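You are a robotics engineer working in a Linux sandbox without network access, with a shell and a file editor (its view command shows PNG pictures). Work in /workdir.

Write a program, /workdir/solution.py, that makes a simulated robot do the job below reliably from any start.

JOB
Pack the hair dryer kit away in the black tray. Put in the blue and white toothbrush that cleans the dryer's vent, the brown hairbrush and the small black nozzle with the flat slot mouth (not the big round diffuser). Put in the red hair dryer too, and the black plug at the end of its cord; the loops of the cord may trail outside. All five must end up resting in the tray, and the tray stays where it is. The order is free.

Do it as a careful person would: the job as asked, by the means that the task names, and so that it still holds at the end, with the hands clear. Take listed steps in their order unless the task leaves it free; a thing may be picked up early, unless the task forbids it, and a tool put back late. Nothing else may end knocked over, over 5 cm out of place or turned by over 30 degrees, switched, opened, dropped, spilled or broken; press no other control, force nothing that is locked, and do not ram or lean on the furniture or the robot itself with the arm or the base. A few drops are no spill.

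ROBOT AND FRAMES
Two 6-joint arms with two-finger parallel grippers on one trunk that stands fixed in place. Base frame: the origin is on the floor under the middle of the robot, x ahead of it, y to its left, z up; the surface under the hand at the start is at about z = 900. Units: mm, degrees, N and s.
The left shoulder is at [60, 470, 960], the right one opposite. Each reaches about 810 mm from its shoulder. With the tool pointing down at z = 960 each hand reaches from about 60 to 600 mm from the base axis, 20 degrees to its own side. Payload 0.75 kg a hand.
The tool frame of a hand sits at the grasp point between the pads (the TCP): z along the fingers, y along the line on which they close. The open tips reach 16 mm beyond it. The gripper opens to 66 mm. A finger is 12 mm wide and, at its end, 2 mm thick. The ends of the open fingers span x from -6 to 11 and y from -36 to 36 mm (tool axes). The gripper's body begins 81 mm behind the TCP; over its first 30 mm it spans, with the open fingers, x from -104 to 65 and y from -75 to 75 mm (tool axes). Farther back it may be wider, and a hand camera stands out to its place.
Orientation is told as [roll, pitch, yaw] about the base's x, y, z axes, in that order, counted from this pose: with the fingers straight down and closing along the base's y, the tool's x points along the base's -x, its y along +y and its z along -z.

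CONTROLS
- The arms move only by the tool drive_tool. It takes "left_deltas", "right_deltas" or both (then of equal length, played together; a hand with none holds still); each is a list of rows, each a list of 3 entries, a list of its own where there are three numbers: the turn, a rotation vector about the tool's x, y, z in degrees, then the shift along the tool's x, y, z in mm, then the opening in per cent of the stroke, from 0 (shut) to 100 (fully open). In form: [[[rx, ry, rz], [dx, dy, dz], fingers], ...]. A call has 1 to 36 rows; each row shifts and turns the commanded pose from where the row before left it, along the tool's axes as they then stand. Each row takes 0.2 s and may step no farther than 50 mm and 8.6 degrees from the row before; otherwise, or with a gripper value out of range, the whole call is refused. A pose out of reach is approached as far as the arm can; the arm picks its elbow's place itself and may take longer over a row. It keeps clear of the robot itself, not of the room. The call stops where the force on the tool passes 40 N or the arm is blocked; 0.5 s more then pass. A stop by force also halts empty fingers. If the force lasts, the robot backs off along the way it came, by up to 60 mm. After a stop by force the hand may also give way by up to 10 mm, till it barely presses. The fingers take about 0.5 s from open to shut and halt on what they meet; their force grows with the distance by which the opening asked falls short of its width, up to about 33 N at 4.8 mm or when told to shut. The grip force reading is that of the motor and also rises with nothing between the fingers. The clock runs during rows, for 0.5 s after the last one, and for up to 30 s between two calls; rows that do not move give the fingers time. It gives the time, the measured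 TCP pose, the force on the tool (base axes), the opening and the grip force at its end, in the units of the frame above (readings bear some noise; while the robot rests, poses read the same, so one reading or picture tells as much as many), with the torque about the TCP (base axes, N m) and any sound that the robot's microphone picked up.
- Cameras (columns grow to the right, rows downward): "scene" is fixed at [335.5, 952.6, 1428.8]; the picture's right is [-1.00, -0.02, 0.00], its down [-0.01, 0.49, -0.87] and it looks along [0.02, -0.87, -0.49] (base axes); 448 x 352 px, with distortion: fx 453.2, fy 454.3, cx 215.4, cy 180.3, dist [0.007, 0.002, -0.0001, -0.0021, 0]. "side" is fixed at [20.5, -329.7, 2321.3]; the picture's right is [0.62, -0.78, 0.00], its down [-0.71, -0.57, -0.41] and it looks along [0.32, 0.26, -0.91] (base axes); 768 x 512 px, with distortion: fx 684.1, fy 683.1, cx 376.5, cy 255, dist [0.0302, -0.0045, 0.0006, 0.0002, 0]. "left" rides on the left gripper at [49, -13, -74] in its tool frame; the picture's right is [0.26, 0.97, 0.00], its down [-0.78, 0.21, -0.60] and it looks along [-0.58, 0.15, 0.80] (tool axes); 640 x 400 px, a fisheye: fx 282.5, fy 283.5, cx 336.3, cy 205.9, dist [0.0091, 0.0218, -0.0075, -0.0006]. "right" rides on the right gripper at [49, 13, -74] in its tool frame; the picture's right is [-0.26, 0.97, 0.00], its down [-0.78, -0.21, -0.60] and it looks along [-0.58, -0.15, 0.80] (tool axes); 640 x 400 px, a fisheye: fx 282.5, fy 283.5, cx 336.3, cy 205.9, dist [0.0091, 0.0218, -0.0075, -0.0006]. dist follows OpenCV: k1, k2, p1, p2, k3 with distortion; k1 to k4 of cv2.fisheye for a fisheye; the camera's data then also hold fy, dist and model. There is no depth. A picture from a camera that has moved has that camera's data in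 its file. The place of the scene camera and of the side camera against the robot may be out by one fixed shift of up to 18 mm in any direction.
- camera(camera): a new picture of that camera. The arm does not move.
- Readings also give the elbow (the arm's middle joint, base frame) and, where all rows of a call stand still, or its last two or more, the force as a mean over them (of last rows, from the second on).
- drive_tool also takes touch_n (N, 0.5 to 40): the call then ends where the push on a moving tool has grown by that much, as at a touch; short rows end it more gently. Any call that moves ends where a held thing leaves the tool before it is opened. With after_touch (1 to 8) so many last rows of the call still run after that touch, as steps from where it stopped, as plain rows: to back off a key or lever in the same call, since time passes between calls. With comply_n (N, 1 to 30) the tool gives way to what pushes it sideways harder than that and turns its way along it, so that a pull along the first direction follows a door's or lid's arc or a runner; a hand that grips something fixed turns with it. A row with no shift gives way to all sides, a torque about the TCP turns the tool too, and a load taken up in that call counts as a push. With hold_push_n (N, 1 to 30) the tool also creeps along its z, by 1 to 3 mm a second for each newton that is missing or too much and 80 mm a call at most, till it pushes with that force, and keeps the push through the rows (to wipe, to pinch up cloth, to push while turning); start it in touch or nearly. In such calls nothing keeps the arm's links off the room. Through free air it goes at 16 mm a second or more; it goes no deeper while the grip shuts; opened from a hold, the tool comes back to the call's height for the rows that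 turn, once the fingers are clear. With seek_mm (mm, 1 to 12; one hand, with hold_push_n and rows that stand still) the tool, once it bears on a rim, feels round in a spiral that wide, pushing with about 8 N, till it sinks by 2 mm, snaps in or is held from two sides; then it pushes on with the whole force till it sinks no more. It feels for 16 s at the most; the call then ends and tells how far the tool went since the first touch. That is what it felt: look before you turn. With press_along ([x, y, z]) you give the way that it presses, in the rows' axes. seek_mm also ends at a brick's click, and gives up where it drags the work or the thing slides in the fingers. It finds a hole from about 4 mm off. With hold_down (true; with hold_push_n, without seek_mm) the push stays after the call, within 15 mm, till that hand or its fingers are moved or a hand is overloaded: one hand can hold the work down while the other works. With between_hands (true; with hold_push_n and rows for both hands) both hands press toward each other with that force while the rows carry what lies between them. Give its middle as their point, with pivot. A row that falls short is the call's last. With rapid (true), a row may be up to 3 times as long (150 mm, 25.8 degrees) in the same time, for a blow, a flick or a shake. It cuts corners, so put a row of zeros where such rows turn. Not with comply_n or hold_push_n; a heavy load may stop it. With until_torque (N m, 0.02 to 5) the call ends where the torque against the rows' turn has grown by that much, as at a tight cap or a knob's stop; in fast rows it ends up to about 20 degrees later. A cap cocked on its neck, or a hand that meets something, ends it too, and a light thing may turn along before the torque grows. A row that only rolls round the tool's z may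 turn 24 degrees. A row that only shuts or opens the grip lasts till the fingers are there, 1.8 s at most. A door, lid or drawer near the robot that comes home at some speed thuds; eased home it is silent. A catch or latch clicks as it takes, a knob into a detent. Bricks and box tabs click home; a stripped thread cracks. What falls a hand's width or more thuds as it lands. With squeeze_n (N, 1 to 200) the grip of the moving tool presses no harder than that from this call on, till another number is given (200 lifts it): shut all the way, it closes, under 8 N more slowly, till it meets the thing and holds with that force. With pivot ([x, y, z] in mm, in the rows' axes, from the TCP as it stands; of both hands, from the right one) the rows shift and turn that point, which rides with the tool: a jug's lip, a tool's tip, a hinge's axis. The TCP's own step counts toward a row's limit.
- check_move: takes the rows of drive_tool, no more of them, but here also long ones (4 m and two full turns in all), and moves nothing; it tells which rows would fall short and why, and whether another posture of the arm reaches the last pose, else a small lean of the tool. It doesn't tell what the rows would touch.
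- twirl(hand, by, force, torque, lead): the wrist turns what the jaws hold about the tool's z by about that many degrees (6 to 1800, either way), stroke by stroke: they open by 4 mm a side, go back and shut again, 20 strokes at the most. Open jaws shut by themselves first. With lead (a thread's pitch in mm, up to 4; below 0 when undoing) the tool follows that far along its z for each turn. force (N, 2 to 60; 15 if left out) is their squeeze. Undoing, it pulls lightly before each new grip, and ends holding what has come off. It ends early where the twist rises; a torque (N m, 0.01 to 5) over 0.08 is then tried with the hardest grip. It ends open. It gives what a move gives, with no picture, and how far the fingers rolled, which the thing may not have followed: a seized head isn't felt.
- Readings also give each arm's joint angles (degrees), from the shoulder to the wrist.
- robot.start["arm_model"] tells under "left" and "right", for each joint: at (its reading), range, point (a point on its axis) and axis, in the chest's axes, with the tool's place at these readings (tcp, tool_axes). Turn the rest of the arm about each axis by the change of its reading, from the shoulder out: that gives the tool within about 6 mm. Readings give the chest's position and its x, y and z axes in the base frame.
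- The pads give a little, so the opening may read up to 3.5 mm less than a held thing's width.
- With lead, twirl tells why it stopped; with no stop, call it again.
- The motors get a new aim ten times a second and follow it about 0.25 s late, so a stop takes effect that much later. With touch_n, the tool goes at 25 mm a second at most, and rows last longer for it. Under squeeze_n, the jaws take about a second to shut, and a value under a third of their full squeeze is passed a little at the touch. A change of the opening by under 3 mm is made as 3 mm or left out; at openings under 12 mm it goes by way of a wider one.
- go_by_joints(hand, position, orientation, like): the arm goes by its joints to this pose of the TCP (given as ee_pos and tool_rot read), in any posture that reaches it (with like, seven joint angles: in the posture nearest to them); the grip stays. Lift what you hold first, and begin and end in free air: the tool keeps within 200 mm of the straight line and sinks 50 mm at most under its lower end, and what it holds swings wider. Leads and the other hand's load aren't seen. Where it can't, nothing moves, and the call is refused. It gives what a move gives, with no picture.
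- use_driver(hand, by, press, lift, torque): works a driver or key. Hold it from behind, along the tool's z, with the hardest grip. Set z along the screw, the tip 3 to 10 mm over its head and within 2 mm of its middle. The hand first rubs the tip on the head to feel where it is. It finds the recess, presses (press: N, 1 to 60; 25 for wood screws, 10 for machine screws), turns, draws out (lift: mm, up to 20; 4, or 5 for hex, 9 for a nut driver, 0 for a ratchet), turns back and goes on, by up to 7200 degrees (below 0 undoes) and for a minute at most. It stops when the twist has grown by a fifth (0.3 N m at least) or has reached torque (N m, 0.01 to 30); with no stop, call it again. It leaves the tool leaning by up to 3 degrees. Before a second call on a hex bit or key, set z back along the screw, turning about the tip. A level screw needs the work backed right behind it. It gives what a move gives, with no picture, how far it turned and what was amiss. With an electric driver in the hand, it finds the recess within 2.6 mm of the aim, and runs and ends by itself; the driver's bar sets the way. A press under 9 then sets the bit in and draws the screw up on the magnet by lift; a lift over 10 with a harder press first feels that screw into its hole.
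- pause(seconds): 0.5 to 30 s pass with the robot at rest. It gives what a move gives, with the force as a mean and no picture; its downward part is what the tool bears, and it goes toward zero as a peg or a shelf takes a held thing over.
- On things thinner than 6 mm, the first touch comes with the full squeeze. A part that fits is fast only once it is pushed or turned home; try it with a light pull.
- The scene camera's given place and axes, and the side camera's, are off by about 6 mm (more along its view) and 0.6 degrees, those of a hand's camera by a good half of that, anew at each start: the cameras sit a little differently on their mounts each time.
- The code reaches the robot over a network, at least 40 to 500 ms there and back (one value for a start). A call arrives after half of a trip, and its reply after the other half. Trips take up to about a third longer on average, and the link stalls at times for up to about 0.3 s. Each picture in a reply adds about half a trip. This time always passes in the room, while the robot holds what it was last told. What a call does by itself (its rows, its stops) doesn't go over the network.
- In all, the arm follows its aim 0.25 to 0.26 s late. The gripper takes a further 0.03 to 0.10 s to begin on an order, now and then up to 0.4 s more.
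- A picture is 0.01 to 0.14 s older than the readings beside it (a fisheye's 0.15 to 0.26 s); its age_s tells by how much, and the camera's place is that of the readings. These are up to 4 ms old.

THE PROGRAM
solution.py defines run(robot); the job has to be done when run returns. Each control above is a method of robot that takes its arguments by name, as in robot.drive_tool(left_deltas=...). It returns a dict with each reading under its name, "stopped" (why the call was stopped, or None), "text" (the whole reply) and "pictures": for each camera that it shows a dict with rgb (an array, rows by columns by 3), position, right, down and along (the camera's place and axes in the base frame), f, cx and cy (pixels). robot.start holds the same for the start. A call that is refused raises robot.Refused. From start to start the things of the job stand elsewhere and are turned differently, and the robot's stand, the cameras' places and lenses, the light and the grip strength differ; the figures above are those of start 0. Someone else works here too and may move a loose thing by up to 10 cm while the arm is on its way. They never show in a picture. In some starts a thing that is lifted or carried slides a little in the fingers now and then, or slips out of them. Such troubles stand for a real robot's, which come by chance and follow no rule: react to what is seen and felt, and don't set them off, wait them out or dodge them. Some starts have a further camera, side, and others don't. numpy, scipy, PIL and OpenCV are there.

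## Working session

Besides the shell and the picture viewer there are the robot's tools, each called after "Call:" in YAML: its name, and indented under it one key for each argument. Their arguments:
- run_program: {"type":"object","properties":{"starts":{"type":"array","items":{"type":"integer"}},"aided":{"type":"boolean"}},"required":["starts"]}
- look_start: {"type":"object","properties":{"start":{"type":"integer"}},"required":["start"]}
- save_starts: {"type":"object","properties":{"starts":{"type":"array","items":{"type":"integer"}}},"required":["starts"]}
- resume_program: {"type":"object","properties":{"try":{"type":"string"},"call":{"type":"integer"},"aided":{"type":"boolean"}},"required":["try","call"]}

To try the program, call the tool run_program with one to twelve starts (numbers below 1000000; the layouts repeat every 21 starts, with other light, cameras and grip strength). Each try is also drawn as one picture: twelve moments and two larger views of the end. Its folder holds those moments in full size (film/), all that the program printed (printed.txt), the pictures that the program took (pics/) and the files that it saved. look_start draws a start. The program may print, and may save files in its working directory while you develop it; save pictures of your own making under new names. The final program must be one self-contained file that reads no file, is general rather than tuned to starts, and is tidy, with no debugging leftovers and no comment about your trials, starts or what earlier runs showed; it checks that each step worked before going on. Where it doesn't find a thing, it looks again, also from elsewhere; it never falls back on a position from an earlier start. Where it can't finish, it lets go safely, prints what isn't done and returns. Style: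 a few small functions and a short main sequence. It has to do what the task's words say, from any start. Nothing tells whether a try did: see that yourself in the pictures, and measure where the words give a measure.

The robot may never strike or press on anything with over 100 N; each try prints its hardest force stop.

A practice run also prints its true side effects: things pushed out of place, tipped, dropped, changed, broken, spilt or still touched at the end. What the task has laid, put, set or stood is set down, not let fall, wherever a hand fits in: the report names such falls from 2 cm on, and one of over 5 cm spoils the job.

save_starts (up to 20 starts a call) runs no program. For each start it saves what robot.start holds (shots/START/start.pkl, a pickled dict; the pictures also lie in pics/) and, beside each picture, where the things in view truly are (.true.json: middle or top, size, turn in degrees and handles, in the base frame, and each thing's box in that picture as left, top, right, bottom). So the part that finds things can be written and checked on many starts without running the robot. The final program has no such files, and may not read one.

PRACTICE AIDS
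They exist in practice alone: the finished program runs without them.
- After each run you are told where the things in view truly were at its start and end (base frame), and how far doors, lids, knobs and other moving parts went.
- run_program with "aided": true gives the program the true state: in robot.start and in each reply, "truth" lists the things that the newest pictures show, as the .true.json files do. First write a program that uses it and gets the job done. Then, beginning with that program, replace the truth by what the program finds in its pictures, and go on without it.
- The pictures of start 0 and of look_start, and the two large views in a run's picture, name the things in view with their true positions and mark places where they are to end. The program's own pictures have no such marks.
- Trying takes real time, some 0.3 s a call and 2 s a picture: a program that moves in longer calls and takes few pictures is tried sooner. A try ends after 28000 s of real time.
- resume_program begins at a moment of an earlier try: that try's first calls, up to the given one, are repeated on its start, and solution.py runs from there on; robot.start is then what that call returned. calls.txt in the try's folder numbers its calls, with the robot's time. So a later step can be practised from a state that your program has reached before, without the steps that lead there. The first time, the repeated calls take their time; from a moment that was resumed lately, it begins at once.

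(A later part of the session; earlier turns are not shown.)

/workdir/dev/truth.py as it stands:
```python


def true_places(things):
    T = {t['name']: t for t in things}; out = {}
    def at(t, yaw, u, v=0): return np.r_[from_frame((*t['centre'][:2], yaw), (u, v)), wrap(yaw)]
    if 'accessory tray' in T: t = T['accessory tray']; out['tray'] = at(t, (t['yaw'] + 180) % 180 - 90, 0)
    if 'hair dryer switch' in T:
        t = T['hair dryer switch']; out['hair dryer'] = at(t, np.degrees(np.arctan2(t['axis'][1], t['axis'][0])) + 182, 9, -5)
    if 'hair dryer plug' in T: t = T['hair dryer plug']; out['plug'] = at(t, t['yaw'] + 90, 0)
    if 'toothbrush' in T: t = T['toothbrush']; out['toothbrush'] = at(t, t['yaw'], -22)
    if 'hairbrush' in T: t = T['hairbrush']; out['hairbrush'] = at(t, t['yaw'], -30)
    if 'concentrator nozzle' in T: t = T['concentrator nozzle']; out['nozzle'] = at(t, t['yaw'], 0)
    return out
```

View /workdir/runs/016_start159/film.png

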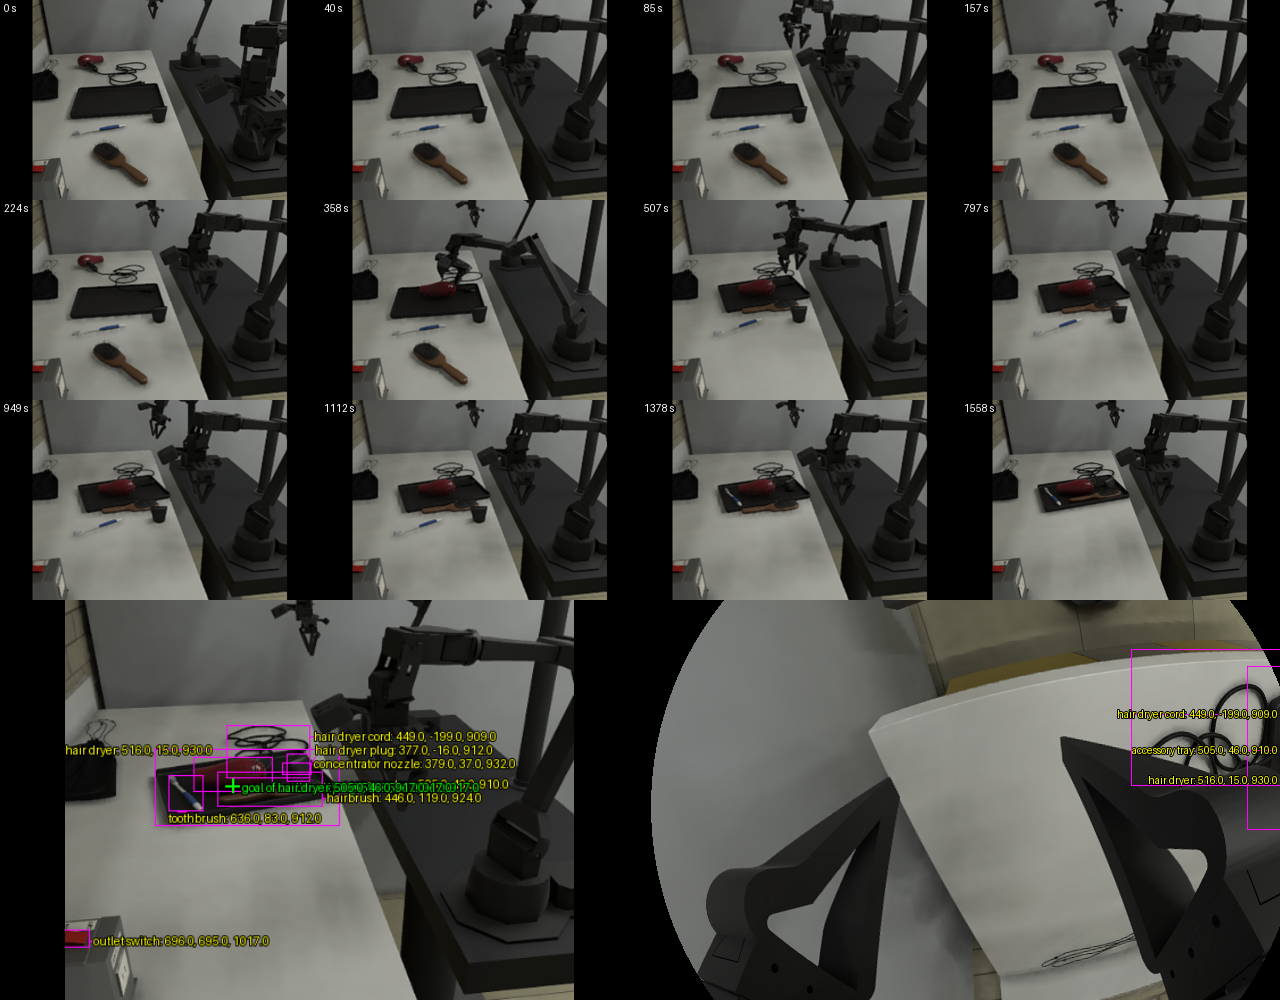

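```bash
cd /workdir; ls; ls src dev runs; wc -l src/*.py; cat dev/build.sh
```

```text
dev
pics
runs
shots
solution.py
src
start0
v
dev:
base.py
build.sh
c1.py
c2.py
c3.py
cal.pkl
d1.py
d2.py
d3.py
d4.py
e1.py
e2.py
e3.py
e4.py
e5.py
f1.py
fin.py
fit1.pkl
fit1.py
fit2.pkl
fit2.py
fit3.py
g1.py
g2.py
geo.py
k1.py
k2.py
k3.py
k4.py
k5.py
k6.py
kin.py
lib.py
ls_starts.py
m1.py
m2.py
max_left_0.npy
max_left_2.npy
max_left_5.npy
max_left_6.npy
max_right_0.npy
max_right_2.npy
max_right_5.npy
max_right_6.npy
mem.py
mv.py
p1.py
p2.py
r1.py
r2.py
r3.py
r4.py
r5.py
r6.py
r7.py
s1.py
s2.py
sheet.py
sidebird.py
spy.py
src_v4
src_v5
st.py
t1.py
t2.py
t3.py
t4.py
t5.py
t6.py
tk.py
tr.sh
truth.py

runs:
003_start0
004_start0
004_start2
004_start5
004_start6
005_start0
006_start8
007_start0
007_start5
007_start8
008_start0
008_start2
008_start8
009_start0
009_start2
009_start5
009_start8
010_start105
010_start108
010_start109
010_start113
010_start114
010_start116
010_start121
010_start123
011_start2
011_start6
012_start46
012_start50
012_start51
012_start53
013_start63
013_start66
013_start67
013_start71
013_start72
013_start74
014_start104
014_start86
014_start88
014_start92
014_start94
014_start96
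015_start126
015_start127
015_start131
015_start132
015_start133
015_start139
015_start140
015_start141
015_start142
015_start143
015_start144
015_start145
016_start149
016_start150
016_start151
016_start153
016_start155
016_start156
016_start157
016_start158
016_start159
016_start164
016_start166
016_start167

src:
a_shapes.py
b_arm.py
c_vision.py
c_xfind.py
d_plan.py
e_handle.py
f_job.py
  128 src/a_shapes.py
  135 src/b_arm.py
  155 src/c_vision.py
   99 src/c_xfind.py
  220 src/d_plan.py
   87 src/e_handle.py
  158 src/f_job.py
  982 total
cd /workdir; cat src/[a-f]_*.py dev/truth.py dev/spy.py > solution.py; python -m pyflakes solution.py 2>/dev/null; python -c "import ast;ast.parse(open('solution.py').read())"; wc -l solution.py
```

```bash
cd /workdir; cat src/a_*.py src/b_*.py
```

```text
"""Packs the hair dryer kit into the black tray, guided by the two hand cameras.

Lengths are in mm and angles in degrees, in the base frame. A thing lies at a place (x, y, yaw);
a hand is at a pose (x, y, z, yaw, lean, roll).
"""
from collections import Counter, namedtuple
from contextlib import suppress
from dataclasses import dataclass, replace
from functools import cache, partial
from itertools import pairwise, product

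import cv2
import numpy as np
from scipy.optimize import least_squares
from scipy.spatial import ConvexHull
from scipy.spatial.transform import Rotation

COUNTER, FLOOR, RIM = 900., 904., 920.   # heights of the counter, the tray's floor and its rim
TRAY = np.array([185., 135.])            # half sizes of the tray, outside
INSIDE = TRAY - 10
STROKE = 66.
DOWN = np.diag([-1., 1., -1.])


# ---------------------------------------------------------------- the things

def part(colour, *ellipsoids):
    """A convex part of one colour, as points on ellipsoids (centre, half sizes) that span it."""
    ball = np.array([[np.cos(a) * np.cos(e), np.sin(a) * np.cos(e), np.sin(e)]
                     for a in np.radians(range(0, 360, 30)) for e in np.radians(range(-90, 91, 45))])
    return colour, np.vstack([e[:3] + ball * e[3:] for e in np.array(ellipsoids, float)])


@dataclass(eq=False)
class Thing:
    """Its frame has the origin under the grasp point; the fingers close across the first axis."""
    name: str
    parts: list
    grip: tuple                  # the TCP's height over what it lies on, the width held, the opening to come with
    enough: float                # the score from which a sighting of it counts
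    weights: tuple = (.4, .3, .07)   # how much its edges and each of its colours count toward that
    roll: int = 12               # how far the hand may be rolled to the side
    slides: tuple = (0,)         # how far along it the grasp may be shifted
    turns: tuple = (0, 180)      # the hand's yaws against it
    yaws: tuple = (0, 360, 10)   # the range of its yaws in the tray

    @property
    def colours(self):
        return list({colour: None for colour, _ in self.parts if colour})

    @property
    def black(self):
        return self.colours[0] == 'dark'


DRYER = Thing('hair dryer', [
    part('red', (53, 25, 35, 37, 37, 35), (58, -5, 33, 37, 18, 34), (72, -104, 19, 20, 2, 19)),
    part('dark', (16, 0, 27, 6, 19, 17), (-57, 0, 14, 9, 15, 14)),
    part('dark', (-67, 0, 12, 3, 5, 5), (-78, 0, 9, 3, 4, 4))],
    (25, 32, 62), .35, roll=28, yaws=(60, 111, 5))
PLUG = Thing('plug', [
    part('dark', (-10, 0, 8, 2, 9, 6), (14, 0, 9, 1, 14, 8)),
    part('dark', (17, -11, 9, 4, 6, 9), (17, 11, 9, 4, 6, 9)),
    part('dark', (-30, 0, 6, 1, 4.5, 4.5), (-12, 0, 8, 1, 6.5, 6)),
    *(part('brass', (22, y, 9, 1, 1.2, 2), (35, y, 9, 1, 1.2, 2)) for y in (-6.4, 6.4))],
    (14, 24, 38), .42, (.55, .08, .3), yaws=(130, 191, 10))
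HAIRBRUSH = Thing('hairbrush', [
    part('brown', (-74, 0, 9, 13, 13, 9), (10, 0, 9, 5, 11, 9)),
    part('brown', (10, 0, 9, 3, 11, 8), (45, 0, 9, 10, 28, 9), (85, 0, 9, 20, 32, 9), (118, 0, 9, 28, 28, 9)),
    part('dark', (68, 0, 21, 20, 24, 5), (118, 0, 21, 22, 24, 5)),
    part(None, (70, 0, 38, 10, 18, 4), (125, 0, 38, 10, 18, 4))],
    (18, 22, 48), .38, slides=(0, -20, -40))
TOOTHBRUSH = Thing('toothbrush', [
    part('blue', (-44, 0, 5, 1, 7.5, 5), (27, 0, 5, 3, 5.5, 4)),
    part(None, (-65, 0, 5, 7, 7, 5), (-46, 0, 5, 1, 7, 5)),
    part(None, (32, 0, 5, 2, 5, 3), (110, 0, 8, 6, 6, 8)),
    part('pale', (58, 0, 5, 1, 4.5, 3), (86, 0, 5, 1, 5, 3))],
    (14, 13, 36), .52, (.25, .3, .2), roll=4, slides=(0, 20, -25, -50))
NOZZLE = Thing('nozzle', [
    part('dark', (0, 0, 1, 24, 24, 1), (0, 0, 12, 24, 24, 1), (-27, 0, 54, 6, 7, 2), (27, 0, 54, 6, 7, 2)),
    part('hollow', (0, 0, 55, 31, 5.5, 1))],
    (19, 48, 66), .47, (.5, .17, .2), turns=(0, 180, 25, -25, 155, -155), yaws=(0, 360, 30))
BARREL, FUNNEL = (replace(thing, parts=thing.parts[:1]) for thing in (DRYER, NOZZLE))
CORD = replace(PLUG, parts=[part(None, (-30, 0, 6, 4, 4, 4), (-85, 0, 6, 4, 4, 4))])   # its stiff stretch behind the plug
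KIT = [PLUG, DRYER, HAIRBRUSH, TOOTHBRUSH, NOZZLE]   # the plug goes first: the dryer's cord would push it against the rim
BY_SIZE = [DRYER, HAIRBRUSH, TOOTHBRUSH, NOZZLE, PLUG]


def wrap(angle):
    return (angle + 180) % 360 - 180


def from_frame(place, points):
    """Points (x, y, ...) given in the frame of a place, as seen from outside it. Broadcasts."""
    place, points = np.asarray(place, float), np.asarray(points, float)
    xy = place[..., 0] + 1j * place[..., 1] + np.exp(1j * np.radians(place[..., 2])) * (points[..., 0] + 1j * points[..., 1])
    rest = np.broadcast_to(points[..., 2:], xy.shape + (points.shape[-1] - 2,))
    return np.concatenate([np.stack([xy.real, xy.imag], -1), rest], -1)


def to_frame(place, points):
    """The inverse of from_frame, for one place."""
    points = np.array(points, float)
    points[..., :2] -= place[:2]
    return from_frame((0, 0, -place[2]), points)


@cache
def footprint(thing):
    """Points round the outlines of a thing's parts, seen from above."""
    hulls = [cv2.convexHull(points[:, :2].astype(np.float32)) for _, points in thing.parts]
    corners = [cv2.approxPolyDP(hull, 1.5, True)[:, 0] for hull in hulls]
    return np.vstack([np.linspace(a, b, int(np.linalg.norm(b - a) / 15) + 1, endpoint=False)
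                      for c in corners for a, b in zip(c, np.roll(c, 1, 0))])


def rim_gap(tray, points):
    """How far points lie inside the tray's rim; below 0 if they are beyond it."""
    over = np.abs(to_frame(tray, points)[..., :2]) - (INSIDE - 12)
    return 12 - np.linalg.norm(np.maximum(over, 0), axis=-1) - np.minimum(over.max(-1), 0)


def rest_height(tray, place):
    return FLOOR if rim_gap(tray, place[:2]) > 0 else COUNTER


def fill(picture, points, value):
    cv2.fillConvexPoly(picture, cv2.convexHull(np.int32(np.round(points * 16))), value, shift=4)


# ---------------------------------------------------------------- the arms

class Trouble(Exception):
    """A step did not go as planned; it can be tried again."""


def tool_axes(pose):
    """The tool's axes (as columns) at poses: leaned forward, rolled to the side, then turned."""
    (cy, cl, cr), (sy, sl, sr) = (f(np.radians(np.moveaxis(pose[..., 3:], -1, 0))) for f in (np.cos, np.sin))
    axes = [(-cl, sl * sr, -sl * cr), (0 * cr, cr, sr), (sl, cl * sr, -cl * cr)]
    return np.stack([np.stack([cy * x - sy * y, sy * x + cy * y, z], -1) for x, y, z in axes], -1)


def backed(pose, distance):
    """The pose drawn back along the fingers."""
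    return pose - np.r_[distance * tool_axes(pose)[:, 2], 0, 0, 0]


def raised(pose, height):
    return pose + np.array([0, 0, height, 0, 0, 0])


def rotation(vector):
    return cv2.Rodrigues(np.radians(vector))[0]


def turn_between(first, second):
    return Rotation.from_matrix(first.T @ second).as_rotvec(degrees=True)


class Arm:
    """One arm. Its poses are true ones: the calibrated offsets are added to the joints' readings."""
    JOINTS = [0, 1, 3, 4, 5, 6]
    WRIST = 200.     # from the wrist to the TCP

    def __init__(self, robot, name):
        self.robot, self.name = robot, name
        model, chest = robot.start['arm_model'][name], np.array(robot.start['chest position'])
        self.zero, self.axes, points = (np.array(model[key])[self.JOINTS] for key in ('at', 'axis', 'point'))
        self.points, self.tcp, self.tool = points + chest, model['tcp'] + chest, np.array(model['tool_axes']).T
        self.shoulder = self.points[1]
        self.side = np.sign(self.shoulder[1])
        self.errors = np.zeros(9)    # the offsets of the six joints, and the camera's turn on its mount
        self.eye = np.array([49., -13 * self.side, -74])   # the camera's place in the tool's frame
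        self.way = np.zeros(6)       # the direction in which each joint was last driven
        self.opening = STROKE
        self.read(robot.start)

    def read(self, reply):
        self.joints = np.array(reply[self.name + '_joint angles'])[self.JOINTS]
        self.width = reply[self.name + '_gripper_width']

    def chain(self, joints):
        """The tool's axes and place at these joint angles, and how they change with them."""
        turn, shift, axes, points = np.eye(3), np.zeros(3), [], []
        for axis, point, angle in zip(self.axes, self.points, joints - self.zero):
            axes.append(turn @ axis)
            points.append(turn @ point + shift)
            turn = turn @ rotation(axis * angle)
            shift = points[-1] - turn @ point
        tcp = turn @ self.tcp + shift
        return turn @ self.tool, tcp, np.hstack([np.radians(np.cross(axes, tcp - points)), axes]).T

    def solve(self, pose, joints):
        """The joint readings, near the given ones, at which the hand is at the pose."""
        wanted = tool_axes(pose)
        for _ in range(6):
            axes, tcp, slopes = self.chain(joints + self.errors[:6])
            miss = np.r_[pose[:3] - tcp, axes @ turn_between(axes, wanted)]
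            joints = joints + np.clip(np.linalg.lstsq(slopes, miss, rcond=None)[0], -10, 10)
        return joints

    @property
    def pose(self):
        axes, tcp, _ = self.chain(self.joints + self.errors[:6])
        lean, roll, yaw = Rotation.from_matrix(axes @ DOWN).as_euler('yxz', degrees=True)
        return np.r_[tcp, yaw, -lean, roll]

    def wrist(self, pose):
        """The wrist's place, from the shoulder."""
        return pose[..., :3] - self.WRIST * tool_axes(pose)[..., 2] - self.shoulder

    def twist(self, pose):
        """The hand's yaw against the arm's own bearing."""
        wrist = self.wrist(pose)
        return wrap(pose[..., 3] - np.degrees(np.arctan2(wrist[..., 1], wrist[..., 0])))

    def within_reach(self, pose, reach=585):
        """The pose, drawn in toward the shoulder as far as needed."""
        wrist = self.wrist(pose)
        scale = np.sqrt(reach ** 2 - wrist[2] ** 2) / np.linalg.norm(wrist[:2])
        return pose + np.r_[min(scale - 1, 0) * wrist[:2], 0, 0, 0, 0]

    def path(self, start, goal, step):
        """Poses up to the goal: the wrist goes straight and its last joint stays within its range."""
        change = goal - start
        change[3] = wrap(change[3])
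        change[3] += 360 * np.round((self.twist(goal) - self.twist(start) - change[3]) / 360)
        count = int(np.ceil((np.linalg.norm(change[:3]) + 5 * np.linalg.norm(change[3:]) + 1e-6) / step))
        shares = np.linspace(0, 1, count + 1)[1:, None]
        poses = start + shares * change
        poses[:, :2] += (self.wrist(start) * (1 - shares) + self.wrist(goal) * shares - self.wrist(poses))[:, :2]
        return poses

    def drive(self, rows):
        for first in range(0, len(rows), 36):
            reply = self.robot.drive_tool(**{self.name + '_deltas': [
                [list(map(float, turn)), list(map(float, shift)), float(100 * self.opening / STROKE)]
                for turn, shift in rows[first:first + 36]]})
            self.read(reply)
            if reply['stopped']:
                self.way = np.zeros(6)
                raise Trouble(f'the {self.name} arm stopped: {reply["stopped"]}')

    def move(self, goal, step=35):
        """Goes to the pose. Where a joint turns round, the lag that friction gives it is taken up first."""
        start = self.pose
        play = np.array([.12, .3 + .0012 * np.linalg.norm(start[:2] - self.shoulder[:2]), .48, .1, .25, .2])
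        joints, aims = self.joints, [self.joints + self.way * play]
        for pose in self.path(start, goal, step):
            ahead = self.solve(pose, joints)
            way = np.where(np.abs(ahead - joints) > .04, np.sign(ahead - joints), self.way)
            if (way != self.way).any():
                aims.append(joints + way * play)
            joints, self.way = ahead, way
            aims.append(joints + way * play)
        aims = [self.chain(aim) for aim in aims]
        self.drive([(turn_between(a[0], b[0]), a[0].T @ (b[1] - a[1])) for a, b in zip(aims, aims[1:])])
        return np.linalg.norm(self.pose[:3] - goal[:3])

    def set_fingers(self, opening):
        self.opening = opening
        self.drive([(np.zeros(3), np.zeros(3))] * 2)
```

```bash
cd /workdir; cat src/c_*.py
```

```text
# ---------------------------------------------------------------- seeing

# Where the open fingers show in the left hand's picture; in the right hand's they are mirrored.
FINGERS = [[(-40, 150), (30, 128), (110, 133), (264, 108), (268, 165), (215, 260), (170, 370), (140, 400), (-40, 400)],
           [(400, 185), (420, 148), (545, 226), (600, 236), (630, 270), (680, 400), (423, 400), (416, 280)]]
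TIPS = [[(-90, 127), (-40, 5), (-2, 40)], [(90, 171), (34, 22), (-18, 36)]]   # corner, from the middle column, and edges
GATES = 100, 40, 15, 6, 3   # how many pixels a point may lie off the tray's outline, round by round


def soft(value):
    return np.clip(value, -1, 1)


class View:
    """A picture of a hand camera, with how much each pixel looks like each colour (-1 to 1)."""

    def __init__(self, arm, picture):
        self.arm, self.joints, self.picture = arm, arm.joints, picture
        self.mount = arm.chain(arm.joints)[0].T @ np.array([picture[key] for key in ('right', 'down', 'along')]).T
        self.centre, self.focal = np.array([picture['cx'], picture['cy']]), np.array([picture['f'], picture['fy']])
        self.lens = np.r_[picture['dist'][::-1], 1]
        clear = np.zeros(picture['rgb'].shape[:2], np.uint8)
        cv2.circle(clear, tuple(map(int, self.centre)), 316, 1, -1)
        for finger in np.array(FINGERS[:1]), np.array(FINGERS[1:]):
            cv2.fillPoly(clear, finger if arm.side > 0 else finger * [-1, 1] + [674, 0], 0)
        self.clear = cv2.erode(clear, np.ones((3, 3)), borderValue=0) > 0
        rgb = cv2.GaussianBlur(picture['rgb'].astype(np.float32), (0, 0), .8)
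        seen = rgb[self.clear]
        white = np.median(seen[seen.sum(1) > .7 * np.percentile(seen.sum(1), 97)], 0)
        self.light = (rgb / white).mean(2)
        red, green, blue = np.moveaxis(np.log(rgb / white + .06), 2, 0)
        warm, yellow = red - green, green - blue
        gilt = cv2.morphologyEx(rgb / white @ np.float32([0, 1, -1]), cv2.MORPH_TOPHAT, np.ones((9, 9)))
        gilt *= cv2.dilate(cv2.blur(warm, (5, 5)), np.ones((7, 7))) < .25
        depth = cv2.morphologyEx(np.log(np.minimum(self.light, .25) + .03), cv2.MORPH_BLACKHAT, np.ones((35, 35)))
        self.colours = {
            'hollow': soft((depth - .5) / .2),
            'brass': cv2.dilate(soft((gilt - .032) / .014), np.ones((2, 2))),
            'red': cv2.morphologyEx(soft(np.minimum(warm - .4, .3 * warm + .05 - yellow) / .1), cv2.MORPH_CLOSE, np.ones((11, 11))),
            'brown': soft(np.minimum(np.minimum(warm - .2, yellow - .1), yellow - .3 * warm) / .07),
            'blue': soft((blue - red - .4) / .15),
            'dark': soft(np.minimum(.45 - self.light, .25 - np.abs(red - blue)) / .08),
            'pale': soft((cv2.morphologyEx(self.light, cv2.MORPH_TOPHAT, np.ones((19, 19))) - .07) / .04)}

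    def camera(self, errors=None):
        """The camera's true axes and place."""
        errors = self.arm.errors if errors is None else errors
        axes, tcp, _ = self.arm.chain(self.joints + errors[:6])
        return axes @ rotation(errors[6:]) @ self.mount, tcp + axes @ self.arm.eye

    def pixels(self, points):
        axes, eye = self.camera()
        rays = (points - eye) @ axes
        across = np.linalg.norm(rays[..., :2], axis=-1, keepdims=True) + 1e-9
        angle = np.arctan2(across, rays[..., 2:])
        return self.centre + self.focal * rays[..., :2] / across * angle * np.polyval(self.lens, angle ** 2)

    def rays(self, pixels):
        flat = (pixels - self.centre) / self.focal
        angle = bent = np.linalg.norm(flat, axis=-1, keepdims=True) + 1e-9
        for _ in range(5):
            angle = bent / np.polyval(self.lens, angle ** 2)
        return np.concatenate([flat / bent * np.sin(angle), np.cos(angle)], -1)

    def from_above(self, layers, grid):
        """Layers of the picture as they fall on a grid of points; zero where nothing is seen."""
        pixels = self.pixels(grid).astype(np.float32)
        return [cv2.remap(np.float32(layer * self.clear), pixels, None, cv2.INTER_LINEAR) for layer in layers]

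    def tray_border(self, tray):
        """Rays to the border of the dark areas that lie mostly on the tray, and to points just beyond it."""
        dark = cv2.morphologyEx(np.uint8((self.light < .45) & self.clear), cv2.MORPH_OPEN, np.ones((13, 13)))
        count, areas = cv2.connectedComponents(dark)
        rows, columns = (index[::7] for index in np.nonzero(dark))
        inside = outline_miss(self, self.rays(np.c_[columns, rows]), tray) > 0
        dark = (np.bincount(areas[rows, columns], inside - .4, count) > 10)[areas]
        border = (cv2.dilate(np.uint8(dark), np.ones((3, 3))) > dark) & (self.light > .45) & (cv2.erode(np.uint8(self.clear), np.ones((7, 7))) > 0)
        rows, columns = (index[::3] for index in np.nonzero(border))
        light = cv2.GaussianBlur(self.light, (0, 0), 2)
        outward = np.stack([slope[rows, columns] for slope in np.gradient(light)[::-1]], -1)
        outward /= np.linalg.norm(outward, axis=1, keepdims=True) + 1e-9
        pixels = np.c_[columns, rows] - outward / 2
        return self.rays(np.stack([pixels, pixels + 2 * outward]))


def place_camera(views):
    """Finds where an arm's camera sits on its hand, from the corners of the fingertips in its pictures."""
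    arm, dark = views[0].arm, soft((.45 - np.max([view.light for view in views], 0)) / .1)
    across, offsets = [], []
    for (corner, *edges), y in zip(np.array(TIPS) * [int(arm.side), 1], (-33.8, 33.8)):
        wedge = -np.ones((33, 33), np.float32)
        fill(wedge, 16 + np.array([(0, 0), *edges, sum(edges)]), 1)
        left, top = corner + (307, -30)
        score = cv2.filter2D(dark, -1, wedge / wedge.size)[top:top + 61, left:left + 61]
        if score.max() < .9:
            return False
        ray = views[0].mount @ views[0].rays(np.add((left, top), cv2.minMaxLoc(score)[3]))
        across.append(np.eye(3) - np.outer(ray, ray))
        offsets.append(across[-1] @ (8.6, y * arm.side, 16))
    arm.eye = np.linalg.solve(sum(across), sum(offsets))
    return True


def grid_round(centre, half, cell, height):
    steps = np.arange(-int(half / cell), int(half / cell) + 1) * cell
    return np.stack(np.broadcast_arrays(centre[0] + steps, centre[1] + steps[:, None], height), -1)


def on_plane(eye, rays, height):
    return eye + rays * (height - eye[2]) / np.minimum(rays[..., 2:], -.05)


def spot_tray(views):
    """The rough place of the tray: a dark oblong of its size with the light counter round it."""
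    grid = grid_round((480, 0), 700, 8, RIM)
    dark = sum(view.from_above([soft((.45 - view.light) / .1)], grid)[0] for view in views)
    dark, best = soft(dark / 2), (-np.inf, None)
    for yaw in range(-90, 90, 5):
        gap = rim_gap((0, 0, yaw), grid_round((0, 0), 280, 8, 0))
        score = cv2.filter2D(dark, -1, np.select([gap > 50, gap > 0, gap > -20, gap > -50], [.3, 1, 0, -1]), borderType=cv2.BORDER_CONSTANT)
        best = max(best, (score.max(), (*grid.reshape(-1, 3)[score.argmax(), :2], yaw)))
    return np.array(best[1])


def outline_miss(view, rays, tray, errors=None):
    """By how many pixels rays pass inside the tray's outline."""
    axes, eye = view.camera(errors)
    gap = np.maximum(*(rim_gap(tray, on_plane(eye, rays @ axes.T, height)) for height in (COUNTER, RIM - 3)))
    distance = np.linalg.norm(on_plane(eye, rays @ axes.T, RIM) - eye, axis=-1)
    return (gap + 10) * 280 * (eye[2] - RIM) ** .5 / distance ** 1.5


def fit_tray(views, tray, spread, gates=GATES):
    """Fits the tray's place and the errors of the views' arms, known so far to that spread, to the tray's outline.

    Sets the arms' errors; gives the place and how many points of the outline agree with it."""
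    arms = list({view.arm: None for view in views})
    prior = np.concatenate([tray] + [arm.errors for arm in arms])
    spread = np.concatenate([[30, 30, 5]] + [spread] * len(arms))

    def misses(shift, borders):
        values = prior + shift * spread
        errors = dict(zip(arms, values[3:].reshape(-1, 9)))
        return [outline_miss(view, rays, values[:3], errors[view.arm]) for view, rays in zip(views, borders)]

    borders, shift = [view.tray_border(tray) for view in views], np.zeros(len(prior))
    for gate in gates:
        near = [rays[0][(np.abs(at) < gate) & (at - beyond > .8)] for rays, (at, beyond) in zip(borders, misses(shift, borders))]
        shift = least_squares(lambda s: np.r_[np.arctan(np.concatenate(misses(s, near)) * 3 / gate), s * 2], shift, max_nfev=8).x
    values = prior + shift * spread
    for arm, errors in zip(arms, values[3:].reshape(-1, 9)):
        arm.errors = errors
    return values[:3], np.sum(np.abs(np.concatenate(misses(shift, near))) < 1.5)


# ---------------------------------------------------------------- finding the things

FRONT = 240.   # what is nearer than this belongs to the robot
Sighting = namedtuple('Sighting', 'score place')


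def slopes(picture, blur):
    """The gradient as complex numbers."""
    along_rows, along_columns = np.gradient(cv2.GaussianBlur(np.float32(picture), (0, 0), blur))
    return along_columns + 1j * along_rows


def evidence(view, thing, tray, surface, grid, cell):
    """What a view shows on a grid: whether it is seen, its edges' doubled direction, and the thing's colours."""
    seen, light, *colours = view.from_above([1, view.light] + [view.colours[name] for name in thing.colours], grid)
    level, sure = np.log(light + .03), cv2.erode(seen, np.ones((7, 7))) > .99
    if thing.black:   # the tray's black rim is left out, but the plug's pins may lie against it
        gap = rim_gap(tray, grid)
        own = gap > (-7 if thing is PLUG else 4) if surface == FLOOR else gap < -11
        sure, colours = sure & own, [colour * own for colour in colours]
    slope = slopes(level, 1) / cell
    edges = slope ** 2 / (np.abs(slope) ** 2 + .001) * sure
    return np.float32([seen, edges.real, edges.imag] + colours)


def pattern(thing, place, surface, eye, cell, reach):
    """The weights for the layers of evidence, for a thing as it is seen from the eye."""
    labels, size = np.zeros((2 * reach + 1,) * 2, np.uint8), 2 * int(7 / cell) + 1
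    for colour, points in thing.parts:
        shadow = on_plane(eye, from_frame(place, points) + [0, 0, surface] - eye, surface + 10)
        fill(labels, (shadow[:, :2] - place[:2]) / cell + reach, 1 + thing.colours.index(colour) if colour else 255)
    areas = [np.uint8(labels == 1 + k) for k in range(len(thing.colours))]
    rings = [cv2.dilate(area, np.ones((size, size))) * (labels <= k) for k, area in enumerate(areas)]
    edges = sum(slope ** 2 / (np.abs(slope) + 1e-6) for slope in (slopes(area, .7) for area in areas))
    edges *= cv2.dilate(np.uint8(labels == 255), np.ones((3, 3))) == 0
    edges *= thing.weights[0] / np.abs(edges).sum()
    return np.float32([edges.real, edges.imag] + [
        weight * (area / (area.sum() + 1) - ring / (ring.sum() + 1)) for weight, area, ring in zip(thing.weights[1:], areas, rings)])


def visible(view, centre):
    return view.from_above([1], grid_round(centre, 40, 5, FLOOR))[0].mean()


def best_views(views, centre):
    """The few views that show the surroundings of a point best."""
    worth = [visible(view, centre) / np.sum((view.camera()[1] - np.r_[centre[:2], FLOOR]) ** 2) for view in views]
    return [views[k] for k in np.argsort(worth)[::-1][:3] if worth[k] >= .4 * max(worth)]


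def rank(sighting):
    return -sighting.score


def match(thing, views, tray, surface, centre, half, cell, yaws):
    """Sightings of a thing on a surface within half of the centre, the best first.

    Over a wide area the views are merged into one from far above."""
    reach = int((np.linalg.norm(footprint(thing), axis=1).max() + 60) / cell)
    grid = grid_round(centre, half + reach * cell, cell, surface + 10)
    shown = [(view.camera()[1], evidence(view, thing, tray, surface, grid, cell)) for view in views]
    count = max(sum(visible(view, centre) for view in views), .7)
    if half > 300:
        total = sum(layers / np.sum((grid - eye) ** 2 / 400 ** 2, -1) ** 3 for eye, layers in shown)
        shown = [(np.r_[centre[:2], 1e5], np.float32(total / (total[0] + .02)))]
    scores = [sum(cv2.matchTemplate(layer, weights, cv2.TM_CCORR) for eye, layers in shown for layer, weights in zip(
        layers[1:], pattern(thing, np.r_[centre[:2], yaw], surface, eye, cell, reach))) for yaw in yaws]
    grid, turn = grid[reach:-reach, reach:-reach], np.argmax(scores, 0)
    best = np.max(scores, 0) / count - 2 * (((rim_gap(tray, grid) > 0) != (surface == FLOOR)) | (grid[..., 0] < FRONT))
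    peaks = zip(*np.nonzero(best == cv2.dilate(best, np.ones((int(80 / cell),) * 2))))
    return sorted((Sighting(best[at], np.r_[grid[at][:2], wrap(yaws[turn[at]])]) for at in peaks), key=rank)


def locate(thing, views, tray, expected, half):
    """Sightings of a thing just where it is expected, and within half of there: in the tray and outside, either way round."""
    views, gap = best_views(views, expected), rim_gap(tray, expected[:2])
    for surface in [FLOOR] * (gap > -half).item() + [COUNTER] * (gap < half).item():
        best = partial(match, thing, views, tray, surface)
        found = best(expected, half, 3, range(0, 360, 10))[0].place
        for place in expected, found, best(found, 60, 3, found[2] + np.arange(170, 191, 10))[0].place:
            place = best(place, 6, 1.5, place[2] + np.arange(-8, 9, 4))[0].place
            yield best(place, 2, 1, place[2] + np.arange(-2, 3, 2))[0]


def search(thing, views, tray, others):
    """Sightings of a thing in the tray, and at the likeliest places on the counter."""
    yield from locate(thing, views, tray, tray, 170)
    seeds = match(FUNNEL if thing is NOZZLE else thing, views, tray, COUNTER, (480, 0), 700, 4, range(0, 360, 10))
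    for seed in [seed for seed in seeds[:8] if not mistaken(thing, seed.place, others)][:3]:
        yield from locate(thing, views, tray, seed.place, 30)


def mistaken(thing, place, others):
    """Whether a black thing would lie where another thing is known to be."""
    return thing.black and any(
        cv2.pointPolygonTest(cv2.convexHull(np.float32(points[:, :2])), to_frame(lying, place[:2]), True) > -6
        for other, lying in others for _, points in other.parts)
```

```bash
cd /workdir; cat src/d_*.py
```

```text
# ---------------------------------------------------------------- planning

RANDOM = np.random.default_rng(0)


def first(entries):
    return entries[0]


@cache
def profile(thing):
    """A map of how high a thing stands, round its origin."""
    grid, heights = grid_round((0, 0), 160, 2, 1), 0
    for _, points in thing.parts:
        faces = ConvexHull(points).equations
        levels = -grid @ faces[:, [0, 1, 3]].T / np.where(np.abs(faces[:, 2]) > 1e-6, faces[:, 2], 1e-6)
        top, bottom = levels[..., faces[:, 2] >= -1e-6].min(-1), levels[..., faces[:, 2] < -1e-6].max(-1)
        heights = np.maximum(heights, top * (top >= bottom))
    return np.float32(heights)


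class Relief:
    """A map of how high the counter, the tray and the things on them stand."""
    CORNER, CELL, CELLS = np.array([100., -800.]), 2., (850, 400)

    def __init__(self, tray, lying):
        grid = np.stack(np.meshgrid(*map(np.arange, self.CELLS[::-1])), -1) * self.CELL + self.CORNER
        gap, self.widened = rim_gap(tray, grid), {}
        self.heights = np.select([gap > 0, gap > -11], [FLOOR, RIM], COUNTER).astype(np.float32)
        for thing, place in lying:
            layer = cv2.remap(profile(thing), np.float32(to_frame(place, grid) / 2 + 80), None, cv2.INTER_NEAREST)
            self.heights = np.maximum(self.heights, (layer + rest_height(tray, place)) * (layer > 0), dtype=np.float32)

    def sample(self, layer, points):
        cells = np.clip(np.round((points[..., :2] - self.CORNER) / self.CELL), 0, np.array(self.CELLS[::-1]) - 1).astype(int)
        return layer[cells[..., 1], cells[..., 0]]

    def height(self, points, margin):
        """The greatest height within the margin round each point."""
        if margin not in self.widened:
            self.widened[margin] = cv2.dilate(self.heights, cv2.getStructuringElement(cv2.MORPH_ELLIPSE, (margin + 1,) * 2))
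        return self.sample(self.widened[margin], points)

    def room(self, points):
        """How far the tray's floor is free round each point."""
        return self.sample(self.CELL * cv2.distanceTransform(np.uint8(self.heights == FLOOR), cv2.DIST_L2, 5), points)


def hand_points(poses, opening):
    """The corners of the fingers, the gripper's body and its cameras, and the way of the fingertips as they shut."""
    corners = [(x, opening / 2 + y, z) for xs, y, z in (((-6, 11), 3, 16), ((-9, 12), 9, 2), ((-12, 14), 16, -15), ((-16, 16), 26, -40))
               for x in xs] + [(-25, 75, -81), (25, 75, -81), (65, 25, -72), (-60, 30, -81), (-104, 30, -81)]
    corners += [(0, opening * share, 16) for share in (.2, .3, .4)]
    corners = np.array(corners + [(x, -y, z) for x, y, z in corners])
    return poses[..., None, :3] + corners @ np.swapaxes(tool_axes(poses), -1, -2)


def hand_at(place, grasps, height):
    """The hand's poses for grasps (slide, height, turn, lean, roll) of a thing at a place. Broadcasts."""
    slide, above, turn, lean, roll = np.moveaxis(grasps, -1, 0)
    x, y = np.moveaxis(from_frame(place, np.stack([slide, 0 * slide], -1)), -1, 0)
    return np.stack(np.broadcast_arrays(x, y, height + above, place[..., 2] + turn, lean, roll), -1)


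def grasps_of(thing):
    """The ways to hold a thing with the fingertips above what it lies on, and a cost for each."""
    height, _, opening = thing.grip
    grasps = np.array(list(product(thing.slides, [0], thing.turns, range(-25, 41, 5), range(-thing.roll, thing.roll + 1, 4))), float)
    lowest = hand_points(hand_at(np.zeros(3), grasps, 0), opening)[..., 2].min(-1)
    grasps[:, 1] = np.maximum(height - 16 * (1 - np.cos(np.radians(grasps[:, 3]))), min(height - 16, 2) - lowest)
    slide, _, turn, lean, roll = grasps.T
    return grasps, np.abs(slide) / 12 + np.abs(wrap(2 * turn)) / 25 + (lean / np.where(lean > 0, 14, 10)) ** 2 + 8 * (roll / thing.roll) ** 2


def reach_cost(arm, poses):
    """What speaks against poses for which the arm has to stretch, with the room to lift from them."""
    stretch = np.linalg.norm(arm.wrist(raised(poses, 35)), axis=-1)
    return (np.maximum(stretch - 562, 0) / 7) ** 2 + 1e3 * (stretch > 595)


def hand_cost(arm, poses, opening, relief, surface):
    """What speaks against having the hand at these poses: the arm's limits, or things in its way."""
    cost, points = reach_cost(arm, poses) + 1e3 * (np.abs(arm.twist(poses)) > 160), hand_points(poses, opening)
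    for margin, weight in ((0, 100), (4, 8), (8, 3), (14, 1)):
        height = relief.height(points, margin)
        cost = cost + weight * ((height > surface) & (height + margin > points[..., 2])).any(-1)
    return cost


def crowding(room):
    return (np.maximum(24 - room, 0) / 5) ** 2


def wish(thing, slots, tray, where):
    """What speaks against places in the tray's frame: the cord is to lead out over the right rim, uncrossed."""
    x, y, yaw = slots.T
    if thing is DRYER:
        plug = to_frame(tray, where[PLUG])[0] if PLUG in where else -TRAY[0]
        return ((yaw - 85) / 12) ** 2 + np.abs(y + 30) / 20 + (np.maximum(min(plug, -90) + 100 - x, 0) / 10) ** 2
    if thing is PLUG:
        return ((yaw - 165) / 20) ** 2 + ((y + 70) / 10) ** 2 + ((x + 115) / 10) ** 2
    return 20 * ((x > -30) & (y < 0))   # behind the dryer, where only a high lift would bring it


class Choices:
    """The grasps with which a thing can be taken from where it lies, and the places in the tray for it."""

    def __init__(self, scene, thing, overhang=False):
        tray, place, others = scene.tray, scene.where[thing], scene.others(thing)
        self.thing, self.relief, surface = thing, Relief(tray, others), rest_height(tray, place)
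        around = Relief(tray, others + [(BARREL, place)]) if thing is DRYER else self.relief
        grasps, cost = grasps_of(thing)
        cost += RANDOM.uniform(0, 8 * max(scene.tries[thing] - 1, 0), len(cost))   # what has failed twice is tried another way
        self.grasps = {}
        for arm in scene.arms:
            total = cost + hand_cost(arm, scene.grasp_pose(thing, grasps), thing.grip[2], around, surface)
            good = [i for i in np.argsort(total) if total[i] < 1e3][:200]
            if good:
                self.grasps[arm] = grasps[good], total[good]
        slots = np.array(list(product(range(-150, 151, 10), range(-100, 101, 10), range(*thing.yaws))), float)
        places, outline = from_frame(tray, slots) + [0, 0, tray[2]], footprint(thing)
        outline = outline[outline[:, 0] > -12] if overhang else outline
        room = self.relief.room(from_frame(places[:, None], outline)).min(-1)
        fingers = np.array([[0, 1], [0, -1]]) * (thing.grip[1] / 2 + 12)
        self.places = places[room > 3]
        self.outlines = from_frame(self.places[:, None], np.r_[outline, fingers])
        if not self.grasps or not len(self.places):
            raise Trouble(f'no way to bring the {thing.name} into the tray')
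        self.place_cost = (crowding(room) + wish(thing, slots, tray, scene.where))[room > 3]
        self.cost = self.place_cost + np.min([cost + reach_cost(arm, hand_at(self.places, grasp, FLOOR))
                                              for arm, ways in self.grasps.items() for grasp, cost in zip(*ways)], 0)


def arrange(choices, tray):
    """Books a place for each thing by moving them in turn; gives the first thing's cost for crowding the rest."""
    corner = tray[:2] - 220
    cells = [np.int32((c.outlines - corner) / 2) for c in choices]

    def crowded(k, booked):
        free = np.ones((220, 220), np.uint8)
        for other in booked.keys() - {k}:
            for _, points in choices[other].thing.parts:
                fill(free, (from_frame(choices[other].places[booked[other]], points[:, :2]) - corner) / 2, 0)
        room = cv2.distanceTransform(free, cv2.DIST_L2, 3) - cv2.distanceTransform(1 - free, cv2.DIST_L2, 3)
        return crowding(2 * np.minimum(room, 99)[cells[k][..., 1], cells[k][..., 0]].min(-1))

    def attempt():
        booked = {}
        for noise in (8, 2, 0, 0):
            for k in RANDOM.permutation(len(choices)):
                booked[k] = np.argmin(choices[k].cost + crowded(k, booked) + noise * RANDOM.gumbel(size=len(cells[k])))
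        return sum(choices[k].cost[i] + crowded(k, booked)[i] / 2 for k, i in booked.items()), booked

    return crowded(0, min((attempt() for _ in range(15 * len(choices) - 14)), key=first)[1])


Plan = namedtuple('Plan', 'cost thing arm grasp goal carrying')


def held_at(poses, grasp):
    """The places of a thing that is held with the grasp by a hand at the poses."""
    places = poses[..., [0, 1, 3]] - [0, 0, grasp[2]]
    return from_frame(places, (-grasp[0], 0, 0)) + places * [0, 0, 1]


def route(arm, thing, grasp, start, goal, relief):
    """A low way to carry a thing, straight or by a point to the side: its cost, and its corners at the height needed."""
    def way(*corners):
        poses = np.vstack([arm.path(a, b, 15) for a, b in pairwise(corners)])
        under = relief.height(from_frame(held_at(poses, grasp)[:, None], footprint(thing)), 6).max()
        points = hand_points(poses, thing.grip[1])
        height = max(under + grasp[1], (relief.height(points, 6) - points[..., 2] + poses[:, 2:3]).max()) + 16
        cost = np.clip(height - COUNTER - grasp[1] - 40, 0, 25) + 3 * (len(poses) / len(straight) - 1)
        return cost, [raised(corner, height - corner[2]) for corner in corners]

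    straight = arm.path(start, goal, 15)
    ways, marks = [way(start, goal)], straight[np.linspace(0, len(straight) - 1, 5).astype(int)]
    for spot, turn, aside in product(marks[1:4], marks[::2], range(-120, 121, 40)) if ways[0][0] > 2 else ():
        via = np.r_[spot[0] + aside, spot[1:3], turn[3:]]
        if via[0] > FRONT + 60 and reach_cost(arm, via) < 6 and abs(arm.twist(via)) < 160:
            ways.append(way(start, via, goal))
    return min(ways, key=first)


def plan_move(scene, thing, later, overhang=False):
    """The best arm, grasp and place in the tray for a thing, carried low and leaving room for the later ones.

    If no arm can take the dryer all the way, it is first laid over the rim, where the other arm reaches it."""
    own, rest, plans = Choices(scene, thing, overhang), [], []
    for other in later:
        with suppress(Trouble):
            rest.append(Choices(scene, other))
    extra = arrange([own] + rest, scene.tray)
    for (arm, (grasps, cost)), k in product(own.grasps.items(), np.argsort(own.cost + extra)[:400]):
        total = cost + hand_cost(arm, hand_at(own.places[k], grasps, FLOOR), thing.grip[1] + 14, own.relief, FLOOR)
        plans.append(Plan(total.min() + own.place_cost[k] + extra[k], thing, arm, grasps[total.argmin()], own.places[k], 0))
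    best = plans[0]._replace(cost=np.inf)
    for plan in sorted(plans, key=first)[:40]:
        if plan.cost < best.cost:
            poses = scene.grasp_pose(thing, plan.grasp), hand_at(plan.goal, plan.grasp, FLOOR)
            carrying = route(plan.arm, thing, plan.grasp, *poses, own.relief)[0]
            best = min(best, plan._replace(cost=plan.cost + carrying, carrying=carrying), key=first)
    if thing is DRYER and best.cost > 30 and not overhang and rim_gap(scene.tray, scene.where[DRYER][:2]) < -50:
        return plan_move(scene, thing, [], overhang=True)
    if best.cost > 1e3:
        raise Trouble(f'no way to bring the {thing.name} into the tray')
    return best


def next_move(scene, todo):
    """The plan for the first thing that can be carried low, else for the one that is carried best; or none."""
    plans = []
    for thing in todo:
        with suppress(Trouble):
            plans.append(plan_move(scene, thing, [other for other in todo if other is not thing]))
            if plans[-1].carrying < 8:
                break
    return min(plans, key=lambda plan: plan.carrying, default=None)
```

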